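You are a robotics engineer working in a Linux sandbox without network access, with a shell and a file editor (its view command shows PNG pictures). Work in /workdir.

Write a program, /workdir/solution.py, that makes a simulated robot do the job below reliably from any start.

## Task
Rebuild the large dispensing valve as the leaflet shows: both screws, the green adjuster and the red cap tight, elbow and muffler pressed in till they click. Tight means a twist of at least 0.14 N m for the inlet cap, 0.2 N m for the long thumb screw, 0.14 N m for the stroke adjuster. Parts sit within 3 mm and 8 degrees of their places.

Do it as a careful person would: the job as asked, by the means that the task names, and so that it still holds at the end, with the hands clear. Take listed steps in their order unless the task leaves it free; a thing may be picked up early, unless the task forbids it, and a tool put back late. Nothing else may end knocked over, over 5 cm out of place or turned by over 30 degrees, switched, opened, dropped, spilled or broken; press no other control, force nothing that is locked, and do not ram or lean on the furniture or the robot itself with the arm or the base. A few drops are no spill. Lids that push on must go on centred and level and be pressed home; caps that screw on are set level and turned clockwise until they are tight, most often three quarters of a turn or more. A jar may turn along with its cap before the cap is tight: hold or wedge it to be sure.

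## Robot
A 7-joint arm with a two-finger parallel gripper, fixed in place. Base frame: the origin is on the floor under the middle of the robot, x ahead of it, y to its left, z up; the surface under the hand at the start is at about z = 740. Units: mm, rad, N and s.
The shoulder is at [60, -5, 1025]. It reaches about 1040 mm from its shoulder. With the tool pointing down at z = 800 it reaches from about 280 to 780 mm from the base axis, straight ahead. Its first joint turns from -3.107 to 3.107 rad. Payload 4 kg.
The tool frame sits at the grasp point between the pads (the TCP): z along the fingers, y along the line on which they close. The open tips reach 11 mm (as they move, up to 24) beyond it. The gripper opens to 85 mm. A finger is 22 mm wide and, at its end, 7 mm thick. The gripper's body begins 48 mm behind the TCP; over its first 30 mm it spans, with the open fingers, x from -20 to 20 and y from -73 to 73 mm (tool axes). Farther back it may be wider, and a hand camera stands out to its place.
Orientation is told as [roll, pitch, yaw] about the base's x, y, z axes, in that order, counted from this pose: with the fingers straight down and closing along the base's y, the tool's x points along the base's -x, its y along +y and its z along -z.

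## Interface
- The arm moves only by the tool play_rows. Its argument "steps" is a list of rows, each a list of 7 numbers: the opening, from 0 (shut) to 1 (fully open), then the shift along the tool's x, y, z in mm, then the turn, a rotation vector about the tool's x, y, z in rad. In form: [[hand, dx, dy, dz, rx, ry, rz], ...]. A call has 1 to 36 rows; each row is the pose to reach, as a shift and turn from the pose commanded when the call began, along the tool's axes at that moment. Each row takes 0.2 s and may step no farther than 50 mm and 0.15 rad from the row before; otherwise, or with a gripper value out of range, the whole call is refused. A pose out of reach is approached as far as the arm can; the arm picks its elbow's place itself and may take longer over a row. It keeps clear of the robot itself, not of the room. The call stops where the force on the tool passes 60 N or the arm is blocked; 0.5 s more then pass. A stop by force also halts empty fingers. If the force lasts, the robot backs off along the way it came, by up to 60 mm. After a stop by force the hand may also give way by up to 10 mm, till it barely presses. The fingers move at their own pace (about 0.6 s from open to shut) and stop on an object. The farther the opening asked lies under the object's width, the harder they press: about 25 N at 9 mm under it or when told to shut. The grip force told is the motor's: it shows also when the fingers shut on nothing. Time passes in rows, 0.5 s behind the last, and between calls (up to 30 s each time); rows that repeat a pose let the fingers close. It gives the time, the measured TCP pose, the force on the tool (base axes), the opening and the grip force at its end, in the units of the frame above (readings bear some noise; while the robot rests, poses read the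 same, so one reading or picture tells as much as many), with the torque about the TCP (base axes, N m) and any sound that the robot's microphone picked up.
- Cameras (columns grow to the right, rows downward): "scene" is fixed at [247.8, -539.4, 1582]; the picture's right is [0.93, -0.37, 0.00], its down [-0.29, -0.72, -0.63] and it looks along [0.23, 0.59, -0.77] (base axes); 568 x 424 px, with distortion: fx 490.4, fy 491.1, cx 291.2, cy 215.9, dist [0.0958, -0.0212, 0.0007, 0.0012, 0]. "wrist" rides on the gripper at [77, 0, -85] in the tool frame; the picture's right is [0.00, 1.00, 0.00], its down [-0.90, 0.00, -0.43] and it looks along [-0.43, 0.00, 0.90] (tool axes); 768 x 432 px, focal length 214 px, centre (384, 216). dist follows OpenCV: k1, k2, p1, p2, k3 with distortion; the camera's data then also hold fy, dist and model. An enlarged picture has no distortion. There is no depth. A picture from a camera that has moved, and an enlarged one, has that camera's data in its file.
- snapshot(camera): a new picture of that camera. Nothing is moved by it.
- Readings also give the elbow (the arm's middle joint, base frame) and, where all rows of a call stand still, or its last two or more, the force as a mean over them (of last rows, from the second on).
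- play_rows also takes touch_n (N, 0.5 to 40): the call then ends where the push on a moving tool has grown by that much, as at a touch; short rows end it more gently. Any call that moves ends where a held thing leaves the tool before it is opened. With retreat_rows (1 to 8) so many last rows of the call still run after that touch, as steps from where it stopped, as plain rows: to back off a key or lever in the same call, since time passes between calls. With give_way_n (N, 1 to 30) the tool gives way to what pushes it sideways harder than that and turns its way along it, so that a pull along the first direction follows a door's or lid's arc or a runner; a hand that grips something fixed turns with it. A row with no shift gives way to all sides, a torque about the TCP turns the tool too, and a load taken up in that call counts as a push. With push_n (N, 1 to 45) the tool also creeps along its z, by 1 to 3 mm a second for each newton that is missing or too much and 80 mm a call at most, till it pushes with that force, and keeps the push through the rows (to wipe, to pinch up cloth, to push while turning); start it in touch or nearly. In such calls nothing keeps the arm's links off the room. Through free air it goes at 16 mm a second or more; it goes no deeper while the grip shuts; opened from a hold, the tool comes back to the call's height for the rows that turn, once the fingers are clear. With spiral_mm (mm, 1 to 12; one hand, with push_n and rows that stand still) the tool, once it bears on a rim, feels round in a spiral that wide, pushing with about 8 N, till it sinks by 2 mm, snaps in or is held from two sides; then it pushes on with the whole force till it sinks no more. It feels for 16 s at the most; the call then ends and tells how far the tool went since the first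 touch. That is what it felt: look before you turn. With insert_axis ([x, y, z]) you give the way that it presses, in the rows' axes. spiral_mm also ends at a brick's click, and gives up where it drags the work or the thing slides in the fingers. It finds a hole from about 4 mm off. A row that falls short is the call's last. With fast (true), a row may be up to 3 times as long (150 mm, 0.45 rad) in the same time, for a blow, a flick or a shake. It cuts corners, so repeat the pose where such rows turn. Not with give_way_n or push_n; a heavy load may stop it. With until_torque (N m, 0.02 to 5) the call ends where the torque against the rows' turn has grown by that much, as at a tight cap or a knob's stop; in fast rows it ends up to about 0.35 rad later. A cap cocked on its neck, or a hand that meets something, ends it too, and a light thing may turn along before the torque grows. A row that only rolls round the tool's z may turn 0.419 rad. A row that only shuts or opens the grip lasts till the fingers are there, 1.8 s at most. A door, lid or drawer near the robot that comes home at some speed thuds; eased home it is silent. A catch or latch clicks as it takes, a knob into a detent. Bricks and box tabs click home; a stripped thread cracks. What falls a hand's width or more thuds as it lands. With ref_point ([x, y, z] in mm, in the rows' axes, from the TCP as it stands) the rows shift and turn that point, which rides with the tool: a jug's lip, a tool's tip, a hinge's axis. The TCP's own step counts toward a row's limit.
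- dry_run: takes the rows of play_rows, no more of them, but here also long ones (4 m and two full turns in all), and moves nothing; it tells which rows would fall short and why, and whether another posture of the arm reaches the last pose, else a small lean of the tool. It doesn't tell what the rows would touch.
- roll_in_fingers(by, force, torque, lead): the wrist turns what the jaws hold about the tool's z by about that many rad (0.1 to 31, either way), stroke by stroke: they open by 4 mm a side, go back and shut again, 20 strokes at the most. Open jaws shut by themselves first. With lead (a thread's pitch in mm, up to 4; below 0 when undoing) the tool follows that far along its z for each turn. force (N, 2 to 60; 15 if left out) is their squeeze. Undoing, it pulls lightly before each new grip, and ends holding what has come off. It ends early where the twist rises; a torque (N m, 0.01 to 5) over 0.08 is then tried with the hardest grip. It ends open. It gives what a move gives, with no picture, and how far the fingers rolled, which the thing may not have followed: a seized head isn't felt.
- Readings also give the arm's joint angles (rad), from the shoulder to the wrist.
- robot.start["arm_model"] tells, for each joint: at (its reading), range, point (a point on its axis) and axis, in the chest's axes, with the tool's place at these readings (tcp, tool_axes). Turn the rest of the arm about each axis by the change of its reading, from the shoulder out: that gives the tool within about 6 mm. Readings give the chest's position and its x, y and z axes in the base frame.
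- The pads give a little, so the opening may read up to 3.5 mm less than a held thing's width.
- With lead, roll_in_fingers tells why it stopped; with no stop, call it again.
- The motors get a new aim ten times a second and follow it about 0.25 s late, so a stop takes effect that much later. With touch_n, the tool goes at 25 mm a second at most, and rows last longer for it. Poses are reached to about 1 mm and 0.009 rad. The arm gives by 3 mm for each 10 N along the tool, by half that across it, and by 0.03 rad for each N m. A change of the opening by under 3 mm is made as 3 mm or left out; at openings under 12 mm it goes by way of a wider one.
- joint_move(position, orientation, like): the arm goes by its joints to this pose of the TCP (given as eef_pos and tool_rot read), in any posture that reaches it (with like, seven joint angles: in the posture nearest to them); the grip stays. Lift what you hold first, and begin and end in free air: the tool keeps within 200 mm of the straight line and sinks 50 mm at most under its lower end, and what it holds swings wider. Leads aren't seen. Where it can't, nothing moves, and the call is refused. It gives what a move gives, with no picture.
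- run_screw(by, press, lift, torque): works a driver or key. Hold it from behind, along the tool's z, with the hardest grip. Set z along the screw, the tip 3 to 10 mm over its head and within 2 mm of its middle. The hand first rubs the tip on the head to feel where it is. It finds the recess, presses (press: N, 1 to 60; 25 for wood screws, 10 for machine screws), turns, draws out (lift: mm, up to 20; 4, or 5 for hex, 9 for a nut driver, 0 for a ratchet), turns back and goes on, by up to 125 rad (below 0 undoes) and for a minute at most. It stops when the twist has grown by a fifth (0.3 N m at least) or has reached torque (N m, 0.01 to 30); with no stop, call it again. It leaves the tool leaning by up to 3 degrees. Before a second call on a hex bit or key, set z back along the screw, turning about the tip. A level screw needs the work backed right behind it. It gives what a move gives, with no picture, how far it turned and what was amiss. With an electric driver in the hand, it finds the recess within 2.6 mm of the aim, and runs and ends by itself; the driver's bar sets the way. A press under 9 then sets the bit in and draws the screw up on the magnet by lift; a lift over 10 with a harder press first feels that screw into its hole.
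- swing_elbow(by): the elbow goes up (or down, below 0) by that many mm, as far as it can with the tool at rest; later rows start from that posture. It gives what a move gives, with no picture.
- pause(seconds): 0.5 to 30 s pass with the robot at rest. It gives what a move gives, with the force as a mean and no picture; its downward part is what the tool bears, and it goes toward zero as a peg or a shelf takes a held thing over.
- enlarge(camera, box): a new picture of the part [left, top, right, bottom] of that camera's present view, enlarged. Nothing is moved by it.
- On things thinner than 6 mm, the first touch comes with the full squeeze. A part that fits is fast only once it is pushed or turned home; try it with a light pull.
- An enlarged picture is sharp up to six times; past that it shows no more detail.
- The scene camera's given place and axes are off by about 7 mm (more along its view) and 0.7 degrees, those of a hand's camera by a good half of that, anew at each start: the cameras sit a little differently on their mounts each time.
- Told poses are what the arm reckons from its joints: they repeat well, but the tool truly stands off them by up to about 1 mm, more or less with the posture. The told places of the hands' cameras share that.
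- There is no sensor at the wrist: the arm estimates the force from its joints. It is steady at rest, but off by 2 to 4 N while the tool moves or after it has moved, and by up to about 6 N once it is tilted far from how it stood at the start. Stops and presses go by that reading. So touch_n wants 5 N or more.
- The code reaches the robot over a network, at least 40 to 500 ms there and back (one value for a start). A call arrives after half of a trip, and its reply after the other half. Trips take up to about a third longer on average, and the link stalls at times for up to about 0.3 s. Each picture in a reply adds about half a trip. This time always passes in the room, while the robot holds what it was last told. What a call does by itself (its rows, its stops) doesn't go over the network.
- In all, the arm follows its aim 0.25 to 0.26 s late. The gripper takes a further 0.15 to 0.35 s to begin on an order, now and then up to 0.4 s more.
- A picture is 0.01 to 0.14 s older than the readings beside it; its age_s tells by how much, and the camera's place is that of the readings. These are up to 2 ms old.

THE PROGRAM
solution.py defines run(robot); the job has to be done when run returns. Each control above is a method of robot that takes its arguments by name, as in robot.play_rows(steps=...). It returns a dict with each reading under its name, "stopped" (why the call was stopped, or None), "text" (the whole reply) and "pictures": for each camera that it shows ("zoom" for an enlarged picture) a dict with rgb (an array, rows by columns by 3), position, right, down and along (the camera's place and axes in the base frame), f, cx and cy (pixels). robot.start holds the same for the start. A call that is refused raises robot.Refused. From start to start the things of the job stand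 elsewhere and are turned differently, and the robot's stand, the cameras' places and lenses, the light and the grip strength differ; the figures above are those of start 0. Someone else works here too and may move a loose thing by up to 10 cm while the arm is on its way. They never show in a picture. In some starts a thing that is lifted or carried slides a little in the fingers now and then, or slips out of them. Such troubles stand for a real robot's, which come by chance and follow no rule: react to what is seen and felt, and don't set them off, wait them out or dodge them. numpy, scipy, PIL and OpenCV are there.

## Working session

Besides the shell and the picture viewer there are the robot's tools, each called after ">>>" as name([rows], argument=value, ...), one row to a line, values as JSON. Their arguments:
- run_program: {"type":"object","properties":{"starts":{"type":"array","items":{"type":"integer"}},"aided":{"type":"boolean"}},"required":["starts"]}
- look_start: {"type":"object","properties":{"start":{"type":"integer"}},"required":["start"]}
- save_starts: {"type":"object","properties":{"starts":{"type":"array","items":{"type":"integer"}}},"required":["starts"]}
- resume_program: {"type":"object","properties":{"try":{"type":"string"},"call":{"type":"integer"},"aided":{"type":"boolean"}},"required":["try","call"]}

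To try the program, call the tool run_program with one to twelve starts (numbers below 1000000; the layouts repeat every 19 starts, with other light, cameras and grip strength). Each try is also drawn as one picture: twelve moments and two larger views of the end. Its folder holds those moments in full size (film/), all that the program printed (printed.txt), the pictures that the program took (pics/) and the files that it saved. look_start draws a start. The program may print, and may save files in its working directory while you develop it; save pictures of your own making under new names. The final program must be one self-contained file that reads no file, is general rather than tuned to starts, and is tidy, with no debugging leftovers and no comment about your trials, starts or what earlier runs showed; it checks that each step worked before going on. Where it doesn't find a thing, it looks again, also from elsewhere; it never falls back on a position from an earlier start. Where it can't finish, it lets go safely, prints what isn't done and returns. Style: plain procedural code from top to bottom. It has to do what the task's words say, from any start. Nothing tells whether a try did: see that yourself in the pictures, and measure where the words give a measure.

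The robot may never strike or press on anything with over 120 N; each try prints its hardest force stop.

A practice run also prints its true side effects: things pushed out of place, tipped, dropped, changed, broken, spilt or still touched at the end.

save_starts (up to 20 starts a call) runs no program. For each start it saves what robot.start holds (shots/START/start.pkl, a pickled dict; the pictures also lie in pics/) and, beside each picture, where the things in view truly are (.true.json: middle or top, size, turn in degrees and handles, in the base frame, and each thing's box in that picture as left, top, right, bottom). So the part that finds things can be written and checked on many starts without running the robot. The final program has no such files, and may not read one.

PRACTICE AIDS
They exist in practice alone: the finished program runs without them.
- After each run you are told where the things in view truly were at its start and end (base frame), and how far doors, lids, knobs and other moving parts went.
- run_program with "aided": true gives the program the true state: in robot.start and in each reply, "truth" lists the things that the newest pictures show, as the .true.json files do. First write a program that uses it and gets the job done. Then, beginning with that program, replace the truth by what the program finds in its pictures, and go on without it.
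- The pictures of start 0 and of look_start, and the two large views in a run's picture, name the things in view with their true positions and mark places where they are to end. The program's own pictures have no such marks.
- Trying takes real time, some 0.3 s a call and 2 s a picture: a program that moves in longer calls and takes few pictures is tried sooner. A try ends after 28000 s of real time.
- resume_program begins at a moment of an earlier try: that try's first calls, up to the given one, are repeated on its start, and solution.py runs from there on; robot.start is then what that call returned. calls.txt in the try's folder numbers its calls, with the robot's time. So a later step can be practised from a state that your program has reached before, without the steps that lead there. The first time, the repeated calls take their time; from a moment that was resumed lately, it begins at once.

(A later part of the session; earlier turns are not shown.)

>>> run_program(starts=[72,60,58,66,75,73,71], aided=true)

```text
start 72: the program ran to its end; ended at 1030 s after 461 calls; force stops 0; side effects: none; picture: runs/026_start72/film.png
truly, at the start (base frame, mm): carbide seat middle [663.0, 398.0, 749.0], turned -104.0 degrees; lantern ring middle [626.0, 258.0, 747.0], turned 109.0 degrees; stem packing middle [834.0, 400.0, 746.0], turned 177.0 degrees; isolator plate middle [874.0, -148.0, 746.0], turned 100.0 degrees; air cylinder middle [445.0, 113.0, 767.0], turned 48.0 degrees; buffer ring middle [725.0, 163.0, 746.0], turned -44.0 degrees; closing spring middle [497.0, 359.0, 753.0], turned 102.0 degrees; spring cup middle [455.0, 396.0, 745.0], turned 83.0 degrees; cylinder cover middle [587.0, -135.0, 755.0], turned -76.0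 degrees; inlet strainer middle [667.0, 242.0, 754.0], turned -69.0 degrees; needle piston middle [711.0, 115.0, 755.0], turned 42.0 degrees; inlet cap middle [529.0, 234.0, 755.0], turned -171.0 degrees; long thumb screw middle [718.0, -88.0, 803.0], turned -90.0 degrees; long thumb screw middle [718.0, -212.0, 803.0], turned -90.0 degrees; stroke adjuster middle [407.0, 257.0, 751.0], turned -121.0 degrees; air elbow middle [561.0, 13.0, 749.0], turned 145.0 degrees
truly, at the end (base frame, mm): isolator plate middle [618.0, 80.0, 818.0], turned -89.0 degrees; air cylinder middle [618.0, 80.0, 851.0], turned -90.0 degrees; cylinder cover middle [618.0, 45.0, 886.0], turned -90.0 degrees; inlet cap middle [618.0, 162.0, 835.0], turned 63.0 degrees; long thumb screw middle [618.0, 45.0, 869.0], turned -180.0 degrees; long thumb screw middle [618.0, 115.0, 869.0], turned -168.0 degrees; stroke adjuster middle [618.0, 80.0, 921.0], turned 92.0 degrees; air elbow middle [564.0, 22.0, 751.0], turned 146.0 degrees; exhaust muffler middle [644.0, 313.0, 749.0], turned -104.0 degrees
Stopped: the elbow can't be got into its place. Not done: elbow, muffler.
[ 109] stock {} missing []
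[ 152] grip strainer [0.16, 0.57] [0.08, -0.01, 0.2, -0.01] [-0.08, 0.04, -2.02, 0.02] SLID
[ 170] found again cap <[559.07, 274.62, 740.0] [0.0, 0.0, 0.0]> 0.64
[ 452] travel cut stopped in row 4: the held thing left the tool; the commanded pose is now the measured one (173.81345457767242, 2.8127941405738137) 
[ 452] LOST piston 3.20 stopped in row 4: the held thing left the tool; the commanded pose is now the measured one None
[ 461] found again piston <[545.06, 332.47, 754.6] [1.5357, 0.9587, -1.5357]> 0.30
[ 532] grip spring [0.31, 0.49] [-0.192, 0.055, 0.113, 0.0] [-0.002, 0.136, 0.093, -0.145] SLID
[ 543] SPIRAL stopped in row 3: it sank and bears again, or is held from two sides; the commanded pose is now the measured one 0]]
stopped in row 3: i
[ 543] FELT short -3.37 off [-0.22, 2.25] [-0.9, 1.0, 2.3]
[ 714] LOST elbow 6.00 None None
[ 722] found again elbow <[546.04, 1.66, 746.5] [-1.514, 0.4928, -0.4928]> 0.26
[ 748] LOST elbow 6.00 None None
done 15

start 60: the program ran to its end; ended at 1276 s after 587 calls; force stops 0; side effects: none; picture: runs/026_start60/film.png
truly, at the start (base frame, mm): carbide seat middle [623.0, 314.0, 749.0], turned 153.0 degrees; lantern ring middle [369.0, 185.0, 747.0], turned 179.0 degrees; stem packing middle [347.0, 74.0, 746.0], turned -54.0 degrees; isolator plate middle [614.0, -60.0, 746.0], turned -131.0 degrees; air cylinder middle [439.0, -127.0, 767.0], turned -175.0 degrees; buffer ring middle [744.0, 349.0, 746.0], turned 61.0 degrees; closing spring middle [390.0, 118.0, 753.0], turned -127.0 degrees; spring cup middle [360.0, 288.0, 745.0], turned -118.0 degrees; cylinder cover middle [382.0, -253.0, 755.0], turned 48.0 degrees; inlet strainer middle [300.0, 40.0, 754.0], turned 71.0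 degrees; needle piston middle [365.0, -403.0, 754.0], turned 9.0 degrees; inlet cap middle [454.0, 177.0, 755.0], turned 135.0 degrees; long thumb screw middle [568.0, -188.0, 803.0], turned -90.0 degrees; long thumb screw middle [568.0, -312.0, 803.0], turned -90.0 degrees; stroke adjuster middle [537.0, 16.0, 751.0], turned -67.0 degrees; air elbow middle [450.0, 297.0, 746.0], turned -24.0 degrees
truly, at the end (base frame, mm): isolator plate middle [468.0, -19.0, 818.0], turned 90.0 degrees; air cylinder middle [468.0, -19.0, 851.0], turned 90.0 degrees; cylinder cover middle [468.0, -54.0, 886.0], turned -90.0 degrees; inlet cap middle [468.0, 62.0, 836.0], turned 27.0 degrees; long thumb screw middle [468.0, -55.0, 869.0], turned -162.0 degrees; long thumb screw middle [468.0, 15.0, 869.0], turned -145.0 degrees; stroke adjuster middle [468.0, -19.0, 921.0], turned 172.0 degrees; air elbow middle [474.0, -89.0, 903.0], turned -91.0 degrees; exhaust muffler middle [468.0, -119.0, 908.0], turned 100.0 degrees
[ 128] stock {'piston': 0.25} missing ['strainer']
[ 218] stock {'piston': 0.22} missing []
[ 594] stock {'piston': 0.22} missing []
[ 690] stock {'piston': 0.23} missing []
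[ 790] stock {'piston': 0.21} missing []
[ 955] grip cover [0.35, 0.7] [-0.28, -0.13, 1.42, -0.02] [-0.0, -0.04, 3.69, -0.02] SLID
[1094] LOST elbow 15.60 stopped in row 3: the held thing left the tool; the commanded pose is now the measured one None
[1099] found again elbow <[424.38, 290.15, 746.5] [-1.4615, 0.6805, -0.6805]> 0.37
[1115] travel cut stopped in row 8: the held thing left the tool; the commanded pose is now the measured one (354.419592831551, 1.4658534351137982) [0
[1115] LOST elbow 15.60 stopped in row 8: the held thing left the tool; the commanded pose is now the measured one thud
[1119] found again elbow <[434.03, 229.36, 746.5] [0.5335, 1.9146, 1.9146]> 0.37
[1202] found again muffler <[510.21, 201.05, 748.85] [-0.4502, 1.5235, 0.4502]> 0.46
done 17

start 58: the program ran to its end; ended at 843 s after 389 calls; force stops 0; side effects: none; picture: runs/026_start58/film.png
truly, at the start (base frame, mm): carbide seat middle [449.0, 313.0, 749.0], turned -85.0 degrees; lantern ring middle [517.0, 475.0, 747.0], turned 151.0 degrees; stem packing middle [666.0, 469.0, 746.0], turned 11.0 degrees; isolator plate middle [448.0, -233.0, 746.0], turned -88.0 degrees; air cylinder middle [493.0, -24.0, 767.0], turned 76.0 degrees; buffer ring middle [316.0, 24.0, 746.0], turned 42.0 degrees; closing spring middle [459.0, 237.0, 753.0], turned -41.0 degrees; spring cup middle [377.0, 385.0, 745.0], turned 9.0 degrees; cylinder cover middle [376.0, 149.0, 755.0], turned 156.0 degrees; inlet strainer middle [669.0, 22.0, 754.0], turned -155.0 degrees; needle piston middle [386.0, -14.0, 754.0], turned -170.0 degrees; inlet cap middle [456.0, 406.0, 755.0], turned -165.0 degrees; long thumb screw middle [618.0, -38.0, 803.0], turned -90.0 degrees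; long thumb screw middle [618.0, -162.0, 803.0], turned -90.0 degrees; stroke adjuster middle [397.0, 242.0, 750.0], turned -138.0 degrees; air elbow middle [665.0, 158.0, 746.0], turned -73.0 degrees
truly, at the end (base frame, mm): isolator plate middle [518.0, 131.0, 818.0], turned -90.0 degrees; air cylinder middle [518.0, 130.0, 851.0], turned -90.0 degrees; closing spring middle [517.0, 130.0, 871.0], turned 63.0 degrees; spring cup middle [425.0, 385.0, 745.0], turned -95.0 degrees; cylinder cover middle [376.0, 149.0, 755.0], turned 156.0 degrees; needle piston middle [518.0, 130.0, 835.0], turned 33.0 degrees; inlet cap middle [518.0, 212.0, 835.0], turned 15.0 degrees; long thumb screw middle [618.0, -38.0, 803.0], turned -90.0 degrees; long thumb screw middle [618.0, -162.0, 803.0], turned -90.0 degrees; stroke adjuster middle [397.0, 242.0, 750.0], turned -138.0 degrees; air elbow middle [665.0, 158.0, 746.0], turned -73.0 degrees; exhaust muffler middle [587.0, 371.0, 749.0], turned -175.0 degrees; blue elbow middle [360.0, -290.0, 765.0], turned -90.0 degrees
Stopped: the cup can't be got into its place. Not done: cup, cover, first screw, second screw, adjuster, elbow, muffler.
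[ 124] stock {'tall rack': 0.27, 'cylinder': 0.26, 'cover': 0.23, 'elbow': 0.3, 'lantern ring': 0.26, 'strainer': 0.25, 'piston': 0.23, 'second screw'
[ 631] stock {'tall rack': 0.27, 'cylinder': 0.26, 'lantern ring': 0.26, 'strainer': 0.25, 'piston': 0.23, 'elbow': 0.29, 'cup': 0.25, 'second screw':
[ 645] found again cup <[303.54, 373.48, 751.0] [-0.0, -3.1416, 0.0]> 0.25
done 10

start 66: the program ran to its end; ended at 918 s after 462 calls; force stops 0; side effects: none; picture: runs/026_start66/film.png
truly, at the start (base frame, mm): carbide seat middle [738.0, -35.0, 749.0], turned 67.0 degrees; lantern ring middle [470.0, -23.0, 747.0], turned 88.0 degrees; stem packing middle [543.0, 150.0, 746.0], turned -172.0 degrees; isolator plate middle [440.0, -376.0, 746.0], turned 143.0 degrees; air cylinder middle [575.0, -407.0, 767.0], turned -63.0 degrees; buffer ring middle [708.0, 34.0, 746.0], turned 53.0 degrees; closing spring middle [759.0, 29.0, 753.0], turned -174.0 degrees; spring cup middle [443.0, 246.0, 745.0], turned -60.0 degrees; cylinder cover middle [592.0, -172.0, 755.0], turned 154.0 degrees; inlet strainer middle [606.0, 190.0, 754.0], turned -6.0 degrees; needle piston middle [469.0, -225.0, 754.0], turned -5.0 degrees; inlet cap middle [596.0, 136.0, 755.0], turned -130.0 degrees; long thumb screw middle [718.0, -238.0, 803.0], turned -90.0 degrees; long thumb screw middle [718.0, -362.0, 803.0], turned -90.0 degrees; stroke adjuster middle [472.0, 309.0, 751.0], turned -170.0 degrees; air elbow middle [773.0, 110.0, 746.0], turned -100.0 degrees
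truly, at the end (base frame, mm): isolator plate middle [618.0, -70.0, 818.0], turned 90.0 degrees; air cylinder middle [618.0, -70.0, 851.0], turned -90.0 degrees; cylinder cover middle [618.0, -104.0, 886.0], turned -90.0 degrees; inlet cap middle [618.0, 12.0, 835.0], turned 123.0 degrees; long thumb screw middle [618.0, -35.0, 869.0], turned -126.0 degrees; long thumb screw middle [618.0, -105.0, 869.0], turned -144.0 degrees; stroke adjuster middle [618.0, -69.0, 921.0], turned 47.0 degrees; air elbow middle [625.0, -139.0, 903.0], turned -90.0 degrees; exhaust muffler middle [618.0, -169.0, 908.0], turned -148.0 degrees
[ 113] stock {'tall rack': 0.29} missing []
[ 150] travel cut stopped in row 5: the held thing left the tool; the commanded pose is now the measured one (5.7110962572735415, 0.007803021226418112
[ 150] LOST cover 33.90 stopped in row 5: the held thing left the tool; the commanded pose is now the measured one None
[ 268] grip packing [0.06, 0.59] [0.004, -0.007, -0.009, -0.002] [-0.16, 0.03, -1.71, 0.0] SLID
[ 428] grip cup [0.16, 0.52] [0.25, 0.07, 0.05, -0.0] [-0.13, 0.0, -1.87, -0.0] SLID
[ 450] SPIRAL None 01, 0.0001, 1.0]]
[ 450] FELT short 3.66 off [-5.24, -2.92] [11.8, 3.3, 6.8]
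[ 474] SPIRAL None 0.0, 1.0]]
[ 474] FELT short 2.28 off [1.39, 1.84] [-2.1, -1.8, 6.4]
[ 486] found again cover <[619.84, -243.65, 740.0] [-0.0, -0.0, -0.4495]> 0.69
[ 532] LOST first screw 14.70 stopped in row 5: the held thing left the tool; the commanded pose is now the measured one None
[ 548] found again first screw <[598.46, -372.47, 742.85] [-0.7612, 1.3373, 0.8321]> 0.32
done 17

start 75: the program ran to its end; ended at 909 s after 421 calls; force stops 0; side effects: none; picture: runs/026_start75/film.png
truly, at the start (base frame, mm): carbide seat middle [576.0, 172.0, 749.0], turned 172.0 degrees; lantern ring middle [528.0, -56.0, 747.0], turned -120.0 degrees; stem packing middle [551.0, 264.0, 746.0], turned 172.0 degrees; isolator plate middle [544.0, -172.0, 746.0], turned 102.0 degrees; air cylinder middle [559.0, -432.0, 767.0], turned -166.0 degrees; buffer ring middle [591.0, 129.0, 746.0], turned -124.0 degrees; closing spring middle [735.0, 57.0, 753.0], turned -66.0 degrees; spring cup middle [530.0, 54.0, 745.0], turned -41.0 degrees; cylinder cover middle [730.0, -113.0, 755.0], turned -123.0 degrees; inlet strainer middle [538.0, -14.0, 754.0], turned 167.0 degrees; needle piston middle [446.0, -182.0, 754.0], turned 169.0 degrees; inlet cap middle [428.0, -47.0, 755.0], turned -48.0 degrees; long thumb screw middle [718.0, -238.0, 803.0], turned -90.0 degrees; long thumb screw middle [718.0, -362.0, 803.0], turned -90.0 degrees; stroke adjuster middle [630.0, 114.0, 751.0], turned -23.0 degrees; air elbow middle [498.0, 203.0, 746.0], turned 148.0 degrees
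truly, at the end (base frame, mm): isolator plate middle [618.0, -70.0, 818.0], turned 90.0 degrees; air cylinder middle [618.0, -70.0, 851.0], turned 90.0 degrees; cylinder cover middle [618.0, -104.0, 886.0], turned -90.0 degrees; inlet cap middle [618.0, 12.0, 835.0], turned -138.0 degrees; long thumb screw middle [618.0, -35.0, 869.0], turned -159.0 degrees; long thumb screw middle [618.0, -105.0, 869.0], turned -144.0 degrees; stroke adjuster middle [618.0, -69.0, 921.0], turned -147.0 degrees; air elbow middle [624.0, -139.0, 903.0], turned -90.0 degrees; exhaust muffler middle [618.0, -169.0, 908.0], turned -145.0 degrees
[ 126] stock {} missing []
[ 236] LOST lantern ring 10.60 stopped in row 3: the held thing left the tool; the commanded pose is now the measured one None
[ 240] found again lantern ring <[516.31, -59.78, 740.0] [-0.0, 0.0, 0.0]> 0.54
[ 342] travel cut stopped in row 8: the held thing left the tool; the commanded pose is now the measured one (249.94829131757146, 1.2587863774368595) 
[ 342] LOST cylinder 33.70 stopped in row 8: the held thing left the tool; the commanded pose is now the measured one thud
[ 346] found again cylinder <[587.87, -358.46, 740.0] [-0.0, 0.0, -0.1057]> 0.59
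[ 368] travel cut stopped in row 19: the held thing left the tool; the commanded pose is now the measured one (168.10868213383839, 2.849362396526173) 
[ 368] LOST cylinder 34.30 stopped in row 19: the held thing left the tool; the commanded pose is now the measured one thud
[ 372] found again cylinder <[651.42, -239.19, 740.0] [0.0, 0.0, -2.0547]> 0.61
[ 576] SPIRAL stopped in row 3: it sank and bears again, or is held from two sides; the commanded pose is now the measured one 0.0, 1.0]]
stopped in r
[ 576] FELT short 3.00 off [-2.07, 0.05] [3.2, 1.2, -0.7]
[ 765] grip elbow [0.21, 0.45] [-0.181, 0.049, -0.069, -0.001] [-2.75, -0.18, 2.03, 0.06] SLID
done 17

start 73: the program ran to its end; ended at 742 s after 376 calls; force stops 0; side effects: none; picture: runs/026_start73/film.png
truly, at the start (base frame, mm): carbide seat middle [470.0, 84.0, 749.0], turned -30.0 degrees; lantern ring middle [726.0, 150.0, 747.0], turned 84.0 degrees; stem packing middle [534.0, 209.0, 746.0], turned 58.0 degrees; isolator plate middle [533.0, -277.0, 746.0], turned -81.0 degrees; air cylinder middle [631.0, -246.0, 767.0], turned -106.0 degrees; buffer ring middle [576.0, 285.0, 746.0], turned -119.0 degrees; closing spring middle [640.0, 225.0, 753.0], turned -24.0 degrees; spring cup middle [446.0, 363.0, 745.0], turned 172.0 degrees; cylinder cover middle [492.0, -45.0, 755.0], turned -76.0 degrees; inlet strainer middle [525.0, 347.0, 754.0], turned -146.0 degrees; needle piston middle [626.0, -123.0, 754.0], turned 64.0 degrees; inlet cap middle [704.0, 17.0, 755.0], turned 41.0 degrees; long thumb screw middle [718.0, -138.0, 803.0], turned -90.0 degrees; long thumb screw middle [718.0, -262.0, 803.0], turned -90.0 degrees; stroke adjuster middle [770.0, 217.0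, 751.0], turned 136.0 degrees; air elbow middle [739.0, 411.0, 746.0], turned -30.0 degrees
truly, at the end (base frame, mm): isolator plate middle [618.0, 31.0, 818.0], turned -90.0 degrees; air cylinder middle [618.0, 31.0, 851.0], turned -90.0 degrees; cylinder cover middle [618.0, -4.0, 886.0], turned -90.0 degrees; inlet cap middle [618.0, 112.0, 835.0], turned -49.0 degrees; long thumb screw middle [618.0, -5.0, 869.0], turned -162.0 degrees; long thumb screw middle [618.0, 65.0, 869.0], turned -164.0 degrees; stroke adjuster middle [618.0, 31.0, 921.0], turned 78.0 degrees; air elbow middle [624.0, -39.0, 903.0], turned -88.0 degrees; exhaust muffler middle [618.0, -69.0, 908.0], turned -146.0 degrees
[ 119] stock {'strainer': 0.26, 'first screw': 0.28} missing []
done 17

start 71: the program ran to its end; ended at 827 s after 380 calls; force stops 0; side effects: none; picture: runs/026_start71/film.png
truly, at the start (base frame, mm): carbide seat middle [378.0, 7.0, 749.0], turned 99.0 degrees; lantern ring middle [611.0, 230.0, 747.0], turned 160.0 degrees; stem packing middle [719.0, 130.0, 746.0], turned 138.0 degrees; isolator plate middle [557.0, -294.0, 746.0], turned -92.0 degrees; air cylinder middle [463.0, -321.0, 767.0], turned -139.0 degrees; buffer ring middle [716.0, 47.0, 746.0], turned -130.0 degrees; closing spring middle [415.0, 299.0, 753.0], turned -36.0 degrees; spring cup middle [532.0, 130.0, 745.0], turned -177.0 degrees; cylinder cover middle [446.0, -102.0, 755.0], turned 143.0 degrees; inlet strainer middle [578.0, -118.0, 754.0], turned 58.0 degrees; needle piston middle [636.0, -23.0, 754.0], turned 65.0 degrees; inlet cap middle [592.0, 159.0, 755.0], turned 10.0 degrees; long thumb screw middle [668.0, -188.0, 803.0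], turned -90.0 degrees; long thumb screw middle [668.0, -312.0, 803.0], turned -90.0 degrees; stroke adjuster middle [707.0, 204.0, 751.0], turned 40.0 degrees; air elbow middle [484.0, 13.0, 746.0], turned -151.0 degrees
truly, at the end (base frame, mm): isolator plate middle [568.0, -19.0, 818.0], turned -90.0 degrees; air cylinder middle [568.0, -19.0, 851.0], turned 90.0 degrees; cylinder cover middle [568.0, -54.0, 886.0], turned -90.0 degrees; inlet cap middle [568.0, 62.0, 835.0], turned -99.0 degrees; long thumb screw middle [568.0, -55.0, 869.0], turned -162.0 degrees; long thumb screw middle [568.0, 15.0, 869.0], turned -144.0 degrees; stroke adjuster middle [568.0, -19.0, 921.0], turned 12.0 degrees; air elbow middle [574.0, -89.0, 903.0], turned -87.0 degrees; exhaust muffler middle [568.0, -119.0, 908.0], turned -102.0 degrees
[ 124] stock {'first screw': 0.29} missing []
done 17
```

```bash
cd /workdir; grep -v "checkpoint\|screw in rack\|mount\|unwound" runs/026_start72/log.txt | cut -c1-190 | grep -v "^[a-z]" | awk '/^\[ *(1[2-7][0-9]|4[3-6][0-9]|5[2-4][0-9]|7[0-9][0-9])\]/' | head -90
```

```text
[ 143] refit strainer e 0.65 c 0.69 moved [-0.061, -0.096, -0.0]
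[ 143]    truth strainer [0.32, 0.69, 0.0] tilt 0 yaw -69.00
[ 147] closed strainer -0.30 off [0.32, -0.51, 0.32] [0.7, 0.5, 1.4]
[ 148] lifted [-0.8, 0.0, 0.8]
[ 152] grip strainer [0.16, 0.57] [0.08, -0.01, 0.2, -0.01] [-0.08, 0.04, -2.02, 0.02] SLID
[ 152]    truth strainer [0.0, 0.52, 1.67] tilt 0 yaw -158.00
[ 155] host 0.53 [-0.054, 0.06, 0.0] aim error [-0.04, -0.19, -0.21]
[ 158] lowered strainer short -0.50 off [-0.04, -0.39] [-0.5, 0.7, 2.4] None
[ 161] check strainer e 0.62 c 0.60 off [-0.42, -0.66, -0.07] 0.00
[ 161] plan cap pick 28 -2.83 0.00 52 put valve [617.79, 162.31, 853.93] -4.71 0.00
[ 167] refit cap e 0.03 c 0.05 moved [9.98, -6.7, -0.0]
[ 170] found again cap <[559.07, 274.62, 740.0] [0.0, 0.0, 0.0]> 0.64
[ 170] plan cap pick 28 -2.51 0.00 52 put valve [617.79, 162.31, 853.93] -4.71 0.00
[ 173] refit cap e 0.70 c 0.83 moved [0.03, -0.25, -0.0]
[ 173]    truth cap [-0.1, 0.63, 0.0] tilt 0 yaw -170.00
[ 178] closed cap 0.00 off [-0.1, 0.33, -0.5] [-1.5, -0.1, 2.6]
[ 179] lifted [-0.6, 0.8, 0.4]
[ 431] lifted [0.2, 0.8, -0.8]
[ 440] set down [0.01, -0.22, 0.7] [1.1, -0.2, 2.9]
[ 442] plan piston pick 14 -2.04 -0.65 38 put cylinder [617.69, 94.03, 896.11] 1.57 0.92
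[ 445] refit piston e 0.54 c 0.71 moved [-3.88, 1.96, -0.0]
[ 445]    truth piston [-0.15, 0.05, -0.6] tilt 90 yaw 153.00
[ 450] closed piston -0.40 off [-0.11, 0.5, -0.12] [-0.1, 3.4, 3.1]
[ 451] lifted [0.5, 2.8, -1.5]
[ 452] travel cut stopped in row 4: the held thing left the tool; the commanded pose is now the measured one (173.81345457767242, 2.8127941405738137) [0.43, 0.88, -0.38, 1.12, 0.5, 1.82, 0.3
[ 452] LOST piston 3.20 stopped in row 4: the held thing left the tool; the commanded pose is now the measured one None
[ 461] found again piston <[545.06, 332.47, 754.6] [1.5357, 0.9587, -1.5357]> 0.30
[ 461] plan piston pick 14 -2.03 0.00 38 put None [443.28, 165.62, 773.09] -4.39 -0.00
[ 522] refit spring e 0.69 c 0.94 moved [-0.66, -0.23, 0.0]
[ 522]    truth spring [0.98, 0.72, 1.2] tilt 0 yaw 102.00
[ 527] closed spring -0.10 off [-0.62, -0.68, -0.35] [-1.1, 0.1, 1.4]
[ 528] lifted [-2.5, 0.8, 0.7]
[ 532] grip spring [0.31, 0.49] [-0.192, 0.055, 0.113, 0.0] [-0.002, 0.136, 0.093, -0.145] SLID
[ 532]    truth spring [0.54, 0.22, 3.1] tilt 1 yaw 14.00
[ 535] host 0.70 [-0.151, -0.073, -0.0] aim error [-0.02, 0.45, -0.14]
[ 537] lowered spring short 18.53 off [0.98, 0.15] [-0.4, 0.8, 2.2] None
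[ 543] SPIRAL stopped in row 3: it sank and bears again, or is held from two sides; the commanded pose is now the measured one 0]]
[ 543] FELT short -3.37 off [-0.22, 2.25] [-0.9, 1.0, 2.3]
[ 548] check spring e 0.60 c 0.95 off [-0.01, 0.65, -1.79] -0.00
[ 548] plan cup pick 25.20 -2.51 0.00 49.20 put cylinder [617.69, 79.31, 903.62] -4.71 0.00
[ 710] refit elbow e 0.45 c 0.77 moved [0.193, 0.05, 0.0]
[ 710]    truth elbow [-0.61, 0.75, 2.5] tilt 90 yaw 145.00
[ 714] closed elbow -7.00 off [0.75, 0.11, 1.74] [-2.3, 0.3, 6.3]
[ 714] LOST elbow 6.00 None None
[ 722] found again elbow <[546.04, 1.66, 746.5] [-1.514, 0.4928, -0.4928]> 0.26
[ 722] plan elbow pick 13 0.94 -0.65 37 put None [534.01, -144.28, 768.16] -4.19 -0.65
[ 722] tight travel 11.88 13.11
[ 743] refit elbow e 0.43 c 0.76 moved [0.79, -0.38, -0.0]
[ 743]    truth elbow [-0.2, 0.71, 2.5] tilt 90 yaw 146.00
[ 748] closed elbow -7.00 off [0.88, -0.02, 1.74] [-2.2, -1.0, 5.0]
[ 748] LOST elbow 6.00 None None
[ 749] tight travel 10.17 11.09
[ 756] found again elbow <[547.85, 2.53, 746.5] [-1.5147, 0.4897, -0.4897]> 0.28
[ 756] plan elbow pick 13 0.95 -0.65 37 put None [534.01, -144.28, 768.16] -4.19 -0.65
[ 756] tight travel 9.93 11.35
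[ 777] refit elbow e 0.41 c 0.82 moved [0.57, -0.02, 0.0]
[ 777]    truth elbow [-1.18, 0.98, 3.5] tilt 90 yaw 146.00
[ 782] closed elbow -7.00 off [-0.41, 0.24, 1.64] [-5.1, -1.2, 6.6]
[ 782] LOST elbow 6.00 None None
[ 784] tight travel 9.50 10.14
[ 792] found again elbow <[548.1, 3.48, 746.5] [-1.513, 0.4973, -0.4973]> 0.28
[ 792] plan elbow pick 13 0.94 -0.65 37 put None [534.01, -144.28, 768.16] -4.19 -0.65
[ 792] tight travel 9.99 11.38
```

View /workdir/runs/026_start72/film.png

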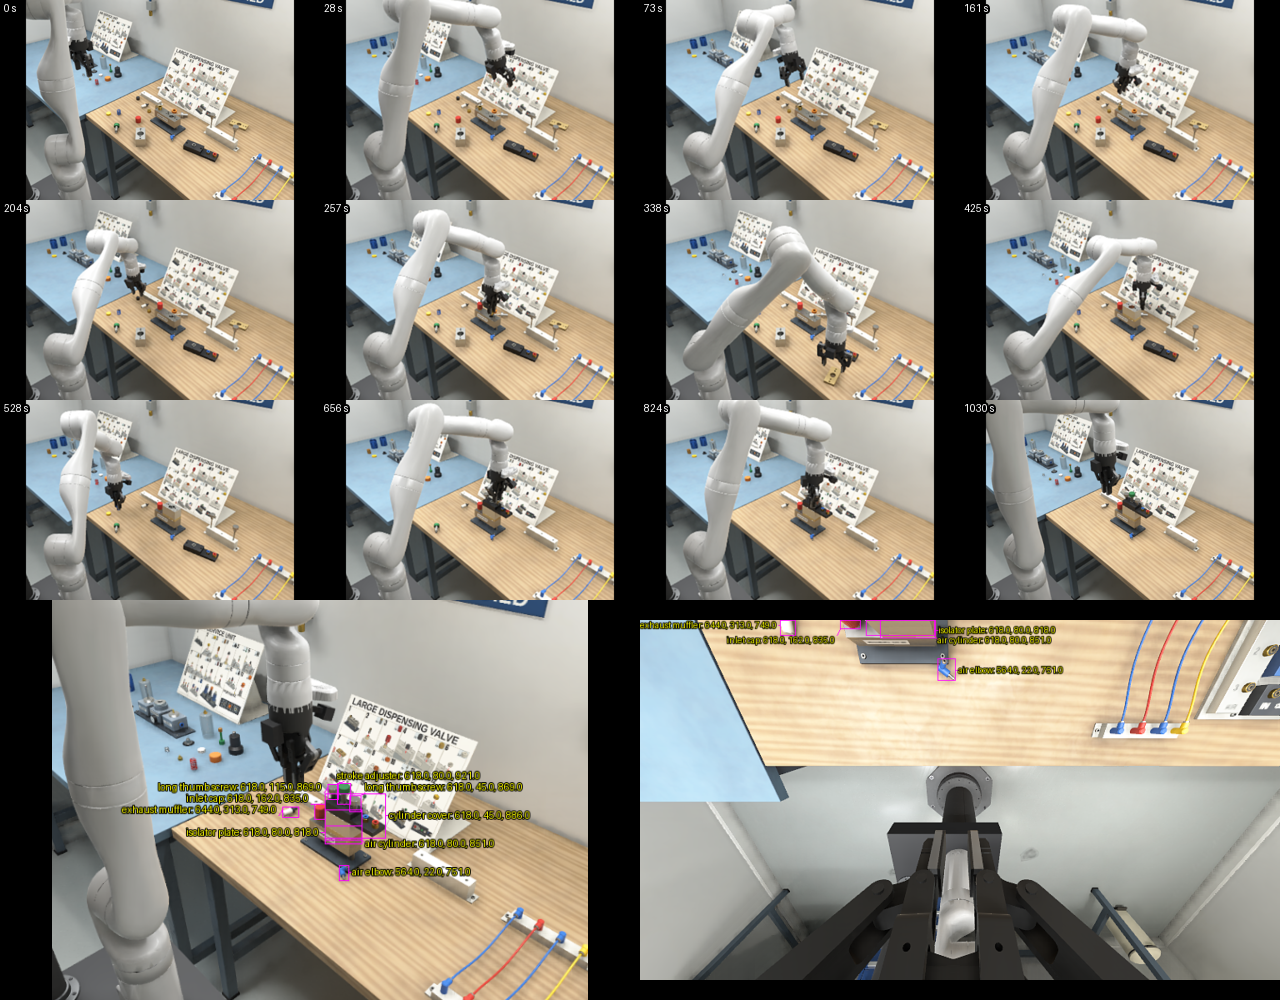

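```bash
cd /workdir; cat > t_grip.py <<'E'
import glob,re,sys
for f in sorted(glob.glob('runs/%s_*/log.txt'%sys.argv[1])):
    L=open(f).read().split('\n')
    for i,l in enumerate(L):
        m=re.match(r'\[ *(\d+)\] grip (.*?) (\[.*?\]) (\[.*?\]) (\[.*?\]) ?(SLID)?',l)
        if m:
            t=re.match(r'.*truth .*? (\[.*?\]) tilt (\S+)',L[i+1])
            fits,st,sl=[eval(x) for x in m.group(3,4,5)]
            tr=eval(t.group(1)) if t else None
            if m.group(6) or (tr and (abs(tr[2])>1.6 or abs(tr[0])>1.3 or abs(tr[1])>1.3 or float(t.group(2))>1)) or len(sys.argv)>2:
                print(f[14:16],m.group(1),m.group(2),fits,[round(x,1) for x in st[:3]],round(st[3],2),[round(x,1) for x in sl[:3]],round(sl[3],2),m.group(6) or '','| true',tr,t and t.group(2))
E
python3 t_grip.py 026; grep -h "lifted" runs/026_start73/log.txt | tr '\n' ' '
```

```text
58 400 cylinder [0.66, 0.64] [0.7, -0.0, -0.3] -0.0 [0.6, -0.0, -0.1] -0.0  | true [0.74, -1.33, 0.23] 0
58 564 spring [0.48, 0.53] [0.1, 0.0, 0.2] 0.01 [0.1, 0.0, 2.8] -0.08  | true [0.19, -1.5, 1.28] 0
60 955 cover [0.35, 0.7] [-0.3, -0.1, 1.4] -0.02 [-0.0, -0.0, 3.7] -0.02 SLID | true [-0.09, -0.5, -4.08] 1
60 1139 elbow [0.34, 0.44] [-0.8, 0.1, -0.0] 0.0 [-2.1, 0.3, 1.3] -0.01  | true [-1.2, 0.15, -1.1] 2
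66 268 packing [0.06, 0.59] [0.0, -0.0, -0.0] -0.0 [-0.2, 0.0, -1.7] 0.0 SLID | true [-0.19, 0.83, 0.29] 0
66 361 piston [0.29, 0.34] [-0.1, 0.1, 0.2] 0.0 [-3.0, 0.1, 2.3] 0.05  | true [-0.74, -1.29, -0.9] 3
66 428 cup [0.16, 0.52] [0.2, 0.1, 0.1] -0.0 [-0.1, 0.0, -1.9] -0.0 SLID | true [-0.75, 1.04, 0.01] 0
66 667 screw [0.43, 0.51] [-0.0, -0.2, -0.2] -0.02 [0.2, -0.3, -0.8] -0.06  | true [-0.03, 1.43, -0.34] 1
66 789 elbow [0.25, 0.41] [-0.6, 0.0, -0.1] 0.0 [-2.5, -0.2, 1.7] -0.01 SLID | true [0.29, -0.39, -1.96] 1
71 167 strainer [0.59, 0.61] [0.3, 0.1, 0.2] 0.0 [-0.0, 0.1, 0.8] 0.01  | true [-1.1, -1.33, -0.42] 0
71 579 screw [0.47, 0.49] [0.3, -0.0, 0.5] 0.01 [0.0, 0.3, 1.6] -0.04  | true [-1.02, -1.35, -0.75] 0
71 612 screw [0.4, 0.46] [0.2, 0.0, 0.3] 0.01 [0.1, 0.4, 0.8] -0.04  | true [-0.66, -1.44, -0.69] 0
71 669 adjuster [0.41, 0.5] [-0.6, 0.0, 0.6] 0.0 [0.8, -0.0, -0.3] 0.24  | true [-0.99, -1.42, -1.59] 0
72 152 strainer [0.16, 0.57] [0.1, -0.0, 0.2] -0.01 [-0.1, 0.0, -2.0] 0.02 SLID | true [0.0, 0.52, 1.67] 0
72 532 spring [0.31, 0.49] [-0.2, 0.1, 0.1] 0.0 [-0.0, 0.1, 0.1] -0.14 SLID | true [0.54, 0.22, 3.1] 1
73 379 piston [0.44, 0.43] [0.1, 0.0, 0.1] 0.0 [0.4, 0.1, -0.3] 0.0  | true [-0.59, -1.32, -0.45] 0
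73 415 spring [0.44, 0.53] [-0.1, -0.1, 0.1] 0.01 [0.0, -0.1, 2.0] -0.06  | true [0.3, -1.67, 1.73] 0
75 469 piston [0.5, 0.48] [0.3, 0.3, 0.1] 0.01 [0.4, 0.5, 0.2] 0.02  | true [-1.11, 0.21, -2.18] 1
75 504 spring [0.5, 0.55] [-0.4, -0.0, 0.3] -0.02 [-0.0, -0.1, 1.2] -0.08  | true [-0.4, -1.09, 2.06] 0
75 765 elbow [0.21, 0.45] [-0.2, 0.0, -0.1] -0.0 [-2.8, -0.2, 2.0] 0.06 SLID | true [0.63, 0.32, -0.85] 0
[ 142] lifted [-2.1, 0.4, -0.8] [ 169] lifted [0.0, 1.3, -2.1] [ 197] lifted [-0.7, 2.0, 0.3] [ 222] lifted [-0.8, 0.7, -0.9] [ 248] lifted [-0.5, 0.2, -1.2] [ 274] lifted [1.4, 1.4, 0.0] [ 300] lifted [-0.5, 0.3, -4.3] [ 327] lifted [-0.1, 0.6, -0.5] [ 354] lifted [-0.6, 0.3, -2.3] [ 372] lifted [-0.2, -1.3, 1.2] [ 410] lifted [0.9, 0.6, -2.8] [ 439] lifted [0.6, 1.0, 0.8] [ 466] lifted [-1.3, 1.8, -3.6] [ 492] lifted [-0.4, 0.2, -1.1] [ 526] lifted [0.3, 2.1, -1.1] [ 561] lifted [-1.7, 1.9, -1.6] [ 579] lifted [-0.3, 0.4, -1.4] [ 613] lifted [1.1, 0.5, -1.5] [ 631] lifted [2.0, 0.0, 0.4] [ 683] lifted [0.2, -0.3, -2.4] [ 704] lifted [0.7, -0.4, 2.4] 
```

```bash
cd /workdir; grep -h "mount" runs/026_start*/log.txt | cut -c1-260; grep -v "checkpoint\|screw in rack\|mount\|unwound" runs/026_start66/log.txt | cut -c1-170 | grep -v "^[a-z]" | awk '/^\[ *(1[3-6][0-9]|26[0-9]|4[2-8][0-9]|5[2-9][0-9])\]/' | head -70;  python3 t_grip.py 026 all | grep "^66"
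```

```text
[  90] mount <[-1.48, 0.68, 1.28] [0.0041, -0.0039, -0.0028]> valve <[517.63, 129.81, 812.0] [-0.0, 0.0, 1.5678]> [0.7, 0.68, 0.65, 0.64, 0.67, 0.67] [0.21, 0.18, 0.21, 0.18, 0.22, 0.27]
[  90] mount <[-1.58, 1.03, 1.43] [0.0053, -0.0035, -0.0045]> valve <[517.67, 129.79, 812.02] [-0.0, 0.0, 1.5695]> [0.69, 0.68, 0.68, 0.64, 0.68, 0.68] [0.19, 0.22, 0.18, 0.26, 0.23, 0.2, 0.21, 0.19]
[  93] mount <[0.63, 1.61, -2.14] [0.0048, 0.0003, 0.0018]> valve <[468.3, -20.05, 811.96] [0.0, 0.0, 1.5714]> [0.71, 0.67, 0.72, 0.63, 0.65, 0.71] [0.28, 0.24, 0.15, 0.26, 0.29, 0.17]
[  93] mount <[0.52, 1.61, -2.4] [0.0046, 0.0005, 0.0042]> valve <[468.24, -20.07, 811.99] [0.0, 0.0, 1.5692]> [0.71, 0.67, 0.73, 0.61, 0.65, 0.71] [0.26, 0.25, 0.18, 0.25, 0.29, 0.18, 0.21, 0.18]
[  80] mount <[-1.32, -1.27, -3.55] [0.0024, -0.006, -0.001]> valve <[618.43, -69.57, 812.07] [0.0, 0.0, 1.5714]> [0.68, 0.67, 0.73, 0.59, 0.62, 0.68] [0.26, 0.21, 0.24, 0.14, 0.27, 0.23]
[  80] mount <[-1.65, -1.58, -3.2] [0.0015, -0.0048, -0.002]> valve <[618.47, -69.58, 812.02] [0.0, 0.0, 1.5727]> [0.7, 0.67, 0.73, 0.59, 0.63, 0.68] [0.27, 0.18, 0.23, 0.18, 0.3, 0.29, 0.21, 0.2]
[  91] mount <[-1.29, 2.93, 5.13] [0.0014, 0.0048, 0.0018]> valve <[568.36, -19.74, 811.99] [0.0, 0.0, 1.574]> [0.66, 0.59, 0.67, 0.64, 0.66, 0.68] [0.17, 0.33, 0.14, 0.16, 0.29, 0.21]
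[  91] mount <[-1.73, 2.99, 4.91] [0.0016, 0.0059, 0.0058]> valve <[568.28, -19.62, 812.0] [0.0, 0.0, 1.5707]> [0.7, 0.65, 0.68, 0.63, 0.66, 0.69] [0.19, 0.36, 0.17, 0.19, 0.28, 0.22, 0.19, 0.18]
[  76] mount <[2.07, -6.74, -0.99] [0.0026, 0.0022, 0.0004]> valve <[617.79, 79.05, 812.04] [0.0, 0.0, 1.5716]> [0.69, 0.66, 0.71, 0.57, 0.47, 0.55] [0.37, 0.25, 0.28, 0.2, 0.72, 0.35]
[  76] mount <[2.34, -6.34, 0.08] [0.004, 0.0008, 0.0014]> valve <[617.69, 79.31, 812.04] [0.0, 0.0, 1.5696]> [0.69, 0.68, 0.71, 0.58, 0.66, 0.65] [0.27, 0.16, 0.25, 0.19, 0.31, 0.23, 0.2, 0.19]
[  85] mount <[0.71, -1.62, -7.95] [0.0064, -0.0054, 0.0039]> valve <[617.7, 30.15, 812.01] [0.0, 0.0, 1.5678]> [0.68, 0.66, 0.7, 0.66, 0.66, 0.69] [0.3, 0.27, 0.15, 0.17, 0.24, 0.25]
[  85] mount <[0.48, -1.45, -8.19] [0.0066, -0.0046, 0.0017]> valve <[617.72, 30.18, 812.05] [0.0, 0.0, 1.5701]> [0.71, 0.67, 0.7, 0.66, 0.67, 0.69] [0.25, 0.34, 0.15, 0.19, 0.25, 0.23, 0.21, 0.19]
[  92] mount <[2.09, -0.2, -8.24] [0.0082, 0.0091, 0.0006]> valve <[618.03, -70.33, 812.08] [0.0, 0.0, 1.5769]> [0.72, 0.62, 0.65, 0.61, 0.45, 0.6] [0.23, 0.33, 0.3, 0.17, 0.82, 0.3]
[  92] mount <[1.83, -0.22, -7.2] [0.0083, 0.0094, 0.0058]> valve <[617.81, -70.04, 812.03] [0.0, 0.0, 1.5712]> [0.72, 0.69, 0.73, 0.61, 0.65, 0.68] [0.18, 0.22, 0.2, 0.21, 0.32, 0.16, 0.21, 0.2]
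[ 142] refit cover e 0.72 c 0.84 moved [-0.02, -0.27, -0.0]
[ 142]    truth cover [-0.32, -0.83, -0.5] tilt 0 yaw 154.00
[ 147] closed cover 0.10 off [-0.33, -0.36, 0.46] [-1.1, 0.6, -0.1]
[ 149] lifted [-0.6, -0.4, -6.3]
[ 150] travel cut stopped in row 5: the held thing left the tool; the commanded pose is now the measured one (5.7110962572735415, 0.007803021226418112) [-0.4, 0.93, 0.08,
[ 150] LOST cover 33.90 stopped in row 5: the held thing left the tool; the commanded pose is now the measured one None
[ 152] plan strainer pick 14.30 -2.20 0.00 38.30 put valve [618.3, 13.42, 856.6] 1.57 0.00
[ 156] refit strainer e 0.71 c 0.82 moved [-0.48, 0.57, 0.0]
[ 156]    truth strainer [-0.26, 0.15, 0.0] tilt 0 yaw -6.00
[ 160] closed strainer -0.30 off [0.14, -0.65, -0.08] [0.0, -0.2, 1.3]
[ 162] lifted [-0.1, -0.5, -1.9]
[ 168] grip strainer [0.54, 0.5] [-1.01, 0.07, -0.17, 0.0] [-0.05, -0.01, -1.8, 0.0] 
[ 168]    truth strainer [-0.52, 1.09, -0.07] tilt 1 yaw -149.00
[ 260] closed packing -0.70 off [0.121, 0.038, 0.001] [0.0, 0.5, -0.3]
[ 262] lifted [0.7, -0.3, -2.1]
[ 268] grip packing [0.06, 0.59] [0.004, -0.007, -0.009, -0.002] [-0.16, 0.03, -1.71, 0.0] SLID
[ 268]    truth packing [-0.19, 0.83, 0.29] tilt 0 yaw 80.00
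[ 421] closed cup -0.40 off [-0.32, 0.18, 0.12] [0.5, -0.4, 1.2]
[ 422] lifted [0.0, 0.3, -0.9]
[ 428] grip cup [0.16, 0.52] [0.25, 0.07, 0.05, -0.0] [-0.13, 0.0, -1.87, -0.0] SLID
[ 428]    truth cup [-0.75, 1.04, 0.01] tilt 0 yaw 173.00
[ 431] host 0.65 [0.25, -0.14, -0.0] aim error [0.16, 0.78, 0.16]
[ 433] lowered cup short 2.96 off [0.156, 0.181] [-1.6, 0.8, 6.8] None
[ 450] SPIRAL None 01, 0.0001, 1.0]]
[ 450] FELT short 3.66 off [-5.24, -2.92] [11.8, 3.3, 6.8]
[ 452] grip cup [0.59, 0.57] [-0.33, -0.03, 0.28, -0.01] [-0.13, -0.044, -0.116, -0.022] 
[ 452]    truth cup [-0.12, 0.48, -1.15] tilt 1 yaw 172.00
[ 456] host 0.59 [0.33, 0.06, -0.0] aim error [-0.31, -0.36, -0.12]
[ 458] lowered cup short 2.48 off [0.59, -0.46] [-0.2, -0.9, 5.3] None
[ 474] SPIRAL None 0.0, 1.0]]
[ 474] FELT short 2.28 off [1.39, 1.84] [-2.1, -1.8, 6.4]
[ 479] check cup e 0.45 c 0.63 off [1.03, 0.12, 2.43] 0.00
[ 479] plan cover pick 44 -3.59 0.00 68 put cylinder [618.5, -87.58, 898.16] -1.57 -0.00
[ 484] refit cover e 0.08 c 0.36 moved [5.96, 10.54, -0.0]
[ 484]    truth cover [-27.04, 15.36, -0.5] tilt 0 yaw 154.00
[ 486] found again cover <[619.84, -243.65, 740.0] [-0.0, -0.0, -0.4495]> 0.69
[ 486] plan cover pick 44 -3.59 0.00 68 put cylinder [618.5, -87.58, 898.16] -1.57 -0.00
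[ 520] check cover e 0.71 c 0.97 off [0.38, 0.82, 0.07] 0.00
[ 520] plan first screw pick 24.80 -3.46 0.20 48.80 put cover [618.4, -30.98, 933.56] 1.57 0.20
[ 526] refit screw e 0.45 c 0.85 moved [-0.12, 0.61, 0.0]
[ 526]    truth screw [-0.85, -1.24, -0.5] tilt 0 yaw -90.00
[ 530] closed first screw 0.00 off [0.47, -0.45, 0.05] [0.9, -0.3, 0.3]
[ 532] lifted [0.1, 0.0, -2.2]
[ 532] LOST first screw 14.70 stopped in row 5: the held thing left the tool; the commanded pose is now the measured one None
[ 548] found again first screw <[598.46, -372.47, 742.85] [-0.7612, 1.3373, 0.8321]> 0.32
[ 548] plan first screw pick 5.90 -2.11 0.00 29.90 put None [469.79, -285.29, 768.22] -3.75 -0.00
[ 554] refit screw e 0.02 c 0.34 moved [19.19, -10.93, -0.0]
[ 573] found again first screw <[627.79, -482.99, 742.85] [-0.9752, 1.2402, 1.066]> 0.31
[ 573] plan first screw pick 5.90 -1.81 0.00 29.90 put None [469.79, -285.29, 768.22] -3.75 0.00
[ 578] refit screw e 0.01 c 0.40 moved [-20.88, -0.11, -0.0]
[ 584] found again first screw <[563.14, -686.71, 742.85] [-0.0507, 1.4812, 0.0554]> 0.26
[ 584] NO PLAN first screw
66 168 strainer [0.54, 0.5] [-1.0, 0.1, -0.2] 0.0 [-0.1, -0.0, -1.8] 0.0  | true [-0.52, 1.09, -0.07] 1
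66 194 cap [0.52, 0.55] [-1.0, -0.0, -0.2] 0.0 [-0.3, -0.0, -1.2] 0.01  | true [-0.21, 0.68, 0.22] 0
66 220 seat [0.52, 0.51] [-0.9, 0.0, -0.2] -0.0 [-0.2, 0.0, -1.2] -0.0  | true [-0.15, 0.93, 0.3] 0
66 242 lantern ring [0.51, 0.55] [-0.9, 0.0, -0.2] 0.0 [-0.1, 0.1, -1.5] -0.01  | true [-0.21, 0.97, 0.01] 1
66 268 packing [0.06, 0.59] [0.0, -0.0, -0.0] -0.0 [-0.2, 0.0, -1.7] 0.0 SLID | true [-0.19, 0.83, 0.29] 0
66 289 plate [0.69, 0.66] [-0.9, 0.0, -0.2] -0.01 [-0.5, 0.0, -0.7] 0.0  | true [-0.105, 0.13, -0.152] 0
66 314 cylinder [0.7, 0.68] [-0.6, 0.0, -0.1] -0.0 [-0.5, 0.0, -0.2] -0.0  | true [-0.38, -0.06, 0.22] 0
66 338 buffer ring [0.54, 0.69] [-0.7, 0.0, -0.4] 0.0 [0.0, 0.0, -1.7] -0.01  | true [-0.85, 0.87, 0.41] 0
66 361 piston [0.29, 0.34] [-0.1, 0.1, 0.2] 0.0 [-3.0, 0.1, 2.3] 0.05  | true [-0.74, -1.29, -0.9] 3
66 398 spring [0.32, 0.45] [-0.0, -0.1, 0.1] -0.0 [-0.1, -0.1, -0.5] -0.09  | true [-0.46, -0.04, 1.48] 0
66 428 cup [0.16, 0.52] [0.2, 0.1, 0.1] -0.0 [-0.1, 0.0, -1.9] -0.0 SLID | true [-0.75, 1.04, 0.01] 0
66 452 cup [0.59, 0.57] [-0.3, -0.0, 0.3] -0.01 [-0.1, -0.0, -0.1] -0.02  | true [-0.12, 0.48, -1.15] 1
66 504 cover [0.64, 0.63] [-0.6, 0.0, -0.1] -0.0 [-0.5, -0.0, -0.3] 0.0  | true [0.22, -0.62, -0.13] 0
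66 667 screw [0.43, 0.51] [-0.0, -0.2, -0.2] -0.02 [0.2, -0.3, -0.8] -0.06  | true [-0.03, 1.43, -0.34] 1
66 698 screw [0.42, 0.43] [-0.2, 0.1, -0.4] -0.0 [0.3, 0.3, -1.6] -0.0  | true [-0.67, 0.29, -0.2] 0
66 740 adjuster [0.39, 0.17] [0.0, 0.0, -0.0] 0.0 [3.8, 0.3, -4.5] 0.15  | true [-0.12, -0.43, -1.42] 1
66 789 elbow [0.25, 0.41] [-0.6, 0.0, -0.1] 0.0 [-2.5, -0.2, 1.7] -0.01 SLID | true [0.29, -0.39, -1.96] 1
66 820 elbow [0.49, 0.48] [-0.7, -0.1, -0.0] -0.0 [-0.1, -0.1, -0.9] -0.02  | true [-0.7, 0.26, -0.03] 1
66 888 muffler [0.41, 0.56] [-0.5, 0.1, 0.1] 0.02 [-2.5, 0.1, 1.9] -0.01  | true None None
```

```bash
cd /workdir; for r in runs/026*; do echo $r; grep -h "lowered\|check " $r/log.txt | grep -A1 "lowered \(piston\|spring\|cup\|buffer\)" | grep -v "^--" | sed 's/\[ *[0-9]*\] //; s/lowered /L /; s/ e .* off/ /; s/ off .*//; s/check/C/' | tr '\n' ';' ; echo; done; grep -h lowered runs/026*/log.txt | awk '{for(i=1;i<NF;i++) if($i=="short" && $(i+1)>1.5) print}' | cut -c1-120; grep -v "checkpoint\|screw in rack\|mount\|unwound" runs/026_start66/log.txt | cut -c1-170 | grep -v "^[a-z]" | awk '/^\[ *(58[4-9]|59[0-9]|6[0-6][0-9])\]/' | head -30; ls runs/026_start66 | grep jpg | grep -i "screw" | tr '\n' ' '
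```

```text
runs/026_start58
L buffer ring short -0.28;C buffer ring  [-0.2, -0.78, 2.8] -0.00;L piston short -0.35;C piston  [0.24, 0.44, -1.89] -0.00;L spring short -0.15;C spring  [-0.4, -0.11, -1.83] -0.00;
runs/026_start60
L buffer ring short -0.33;C buffer ring  [-0.22, -0.3, 2.7] -0.00;L piston short -0.19;C piston  [0.06, -0.37, -0.05] -0.00;L spring short -0.30;C spring  [0.01, -0.4, -2.13] 0.00;L cup short 1.57;C cup  [0.52, -0.24, 1.66] -0.00;
runs/026_start66
L buffer ring short 0.53;C buffer ring  [0.64, -0.43, 2.51] -0.00;L piston short -0.06;C piston  [0.34, 0.21, -1.81] 0.00;L spring short 0.08;C spring  [0.62, 0.3, -2.21] -0.00;L cup short 2.96;L cup short 2.48;C cup  [1.03, 0.12, 2.43] 0.00;
runs/026_start71
L buffer ring short 0.60;C buffer ring  [0.17, -0.59, 2.54] -0.00;L piston short -0.63;C piston  [-0.04, 0.67, -1.74] -0.00;L spring short -0.65;C spring  [0.85, -0.12, -2.32] -0.00;L cup short 1.64;C cup  [0.88, 0.16, 1.71] 0.00;
runs/026_start72
L buffer ring short 0.24;C buffer ring  [0.45, -0.58, 2.35] 0.00;L piston short 0.06;C piston  [0.061, -0.153, -0.075] -0.00;L spring short 18.53;C spring  [-0.01, 0.65, -1.79] -0.00;L cup short 1.02;C cup  [0.55, -0.38, 0.44] -0.00;
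runs/026_start73
L buffer ring short -0.33;C buffer ring  [-0.08, -0.19, 2.5] -0.00;L piston short 0.15;C piston  [0.38, -0.17, -0.13] 0.00;L spring short -0.49;C spring  [0.59, -0.03, -0.02] 0.00;L cup short 1.32;C cup  [0.57, 0.44, 1.72] -0.00;
runs/026_start75
L buffer ring short 0.35;C buffer ring  [-0.29, -0.72, 2.82] -0.00;L piston short -0.02;C piston  [0.52, -0.43, 0.02] -0.00;L spring short 0.20;C spring  [0.57, 0.25, -1.79] -0.00;L cup short 1.39;C cup  [0.76, 0.06, 1.76] 0.00;
[ 926] lowered cup short 1.57 off [0.41, 0.23] [-1.1, -0.2, 4.2] None
[ 433] lowered cup short 2.96 off [0.156, 0.181] [-1.6, 0.8, 6.8] None
[ 458] lowered cup short 2.48 off [0.59, -0.46] [-0.2, -0.9, 5.3] None
[ 523] lowered cup short 1.64 off [0.47, -0.04] [0.7, 0.3, 3.8] None
[ 537] lowered spring short 18.53 off [0.98, 0.15] [-0.4, 0.8, 2.2] None
[ 568] lowered cover short 3.70 off [0.63, 0.15] [-1.6, 1.6, 4.0] None
[ 771] lowered elbow short 10.12 off [1.21, 0.19] [0.1, 4.2, -1.2] None
[ 584] found again first screw <[563.14, -686.71, 742.85] [-0.0507, 1.4812, 0.0554]> 0.26
[ 584] NO PLAN first screw
[ 646] stock {'tall rack': 0.29} missing []
[ 646] plan first screw pick 24.80 -4.08 0.20 48.80 put cover [618.4, -30.98, 933.56] -4.71 0.20
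[ 658] refit screw e 0.40 c 0.90 moved [-0.63, -0.65, -0.0]
[ 658]    truth screw [0.48, 1.35, 0.5] tilt 2 yaw -97.00
[ 663] closed first screw 0.00 off [0.59, -0.26, -0.25] [0.1, -0.4, -0.4]
[ 664] lifted [0.8, -0.7, -1.8]
[ 667] grip screw [0.43, 0.51] [-0.049, -0.17, -0.169, -0.016] [0.18, -0.26, -0.77, -0.06] 
[ 667]    truth screw [-0.03, 1.43, -0.34] tilt 1 yaw -127.00
o047_refit_screw.jpg o048_look_for_first_screw.jpg o049_look_for_first_screw.jpg o050_look_for_first_screw.jpg o051_refit_screw.jpg o052_look_for_first_screw.jpg o053_look_for_first_screw.jpg o054_look_for_first_screw.jpg o055_refit_screw.jpg o056_look_for_first_screw.jpg o057_look_for_first_screw.jpg o058_look_for_first_screw.jpg o059_look_for_first_screw.jpg o061_refit_screw.jpg o062_insert_first_screw.jpg o063_check_first_screw.jpg o064_refit_screw.jpg o065_insert_second_screw.jpg o066_check_second_screw.jpg 
```

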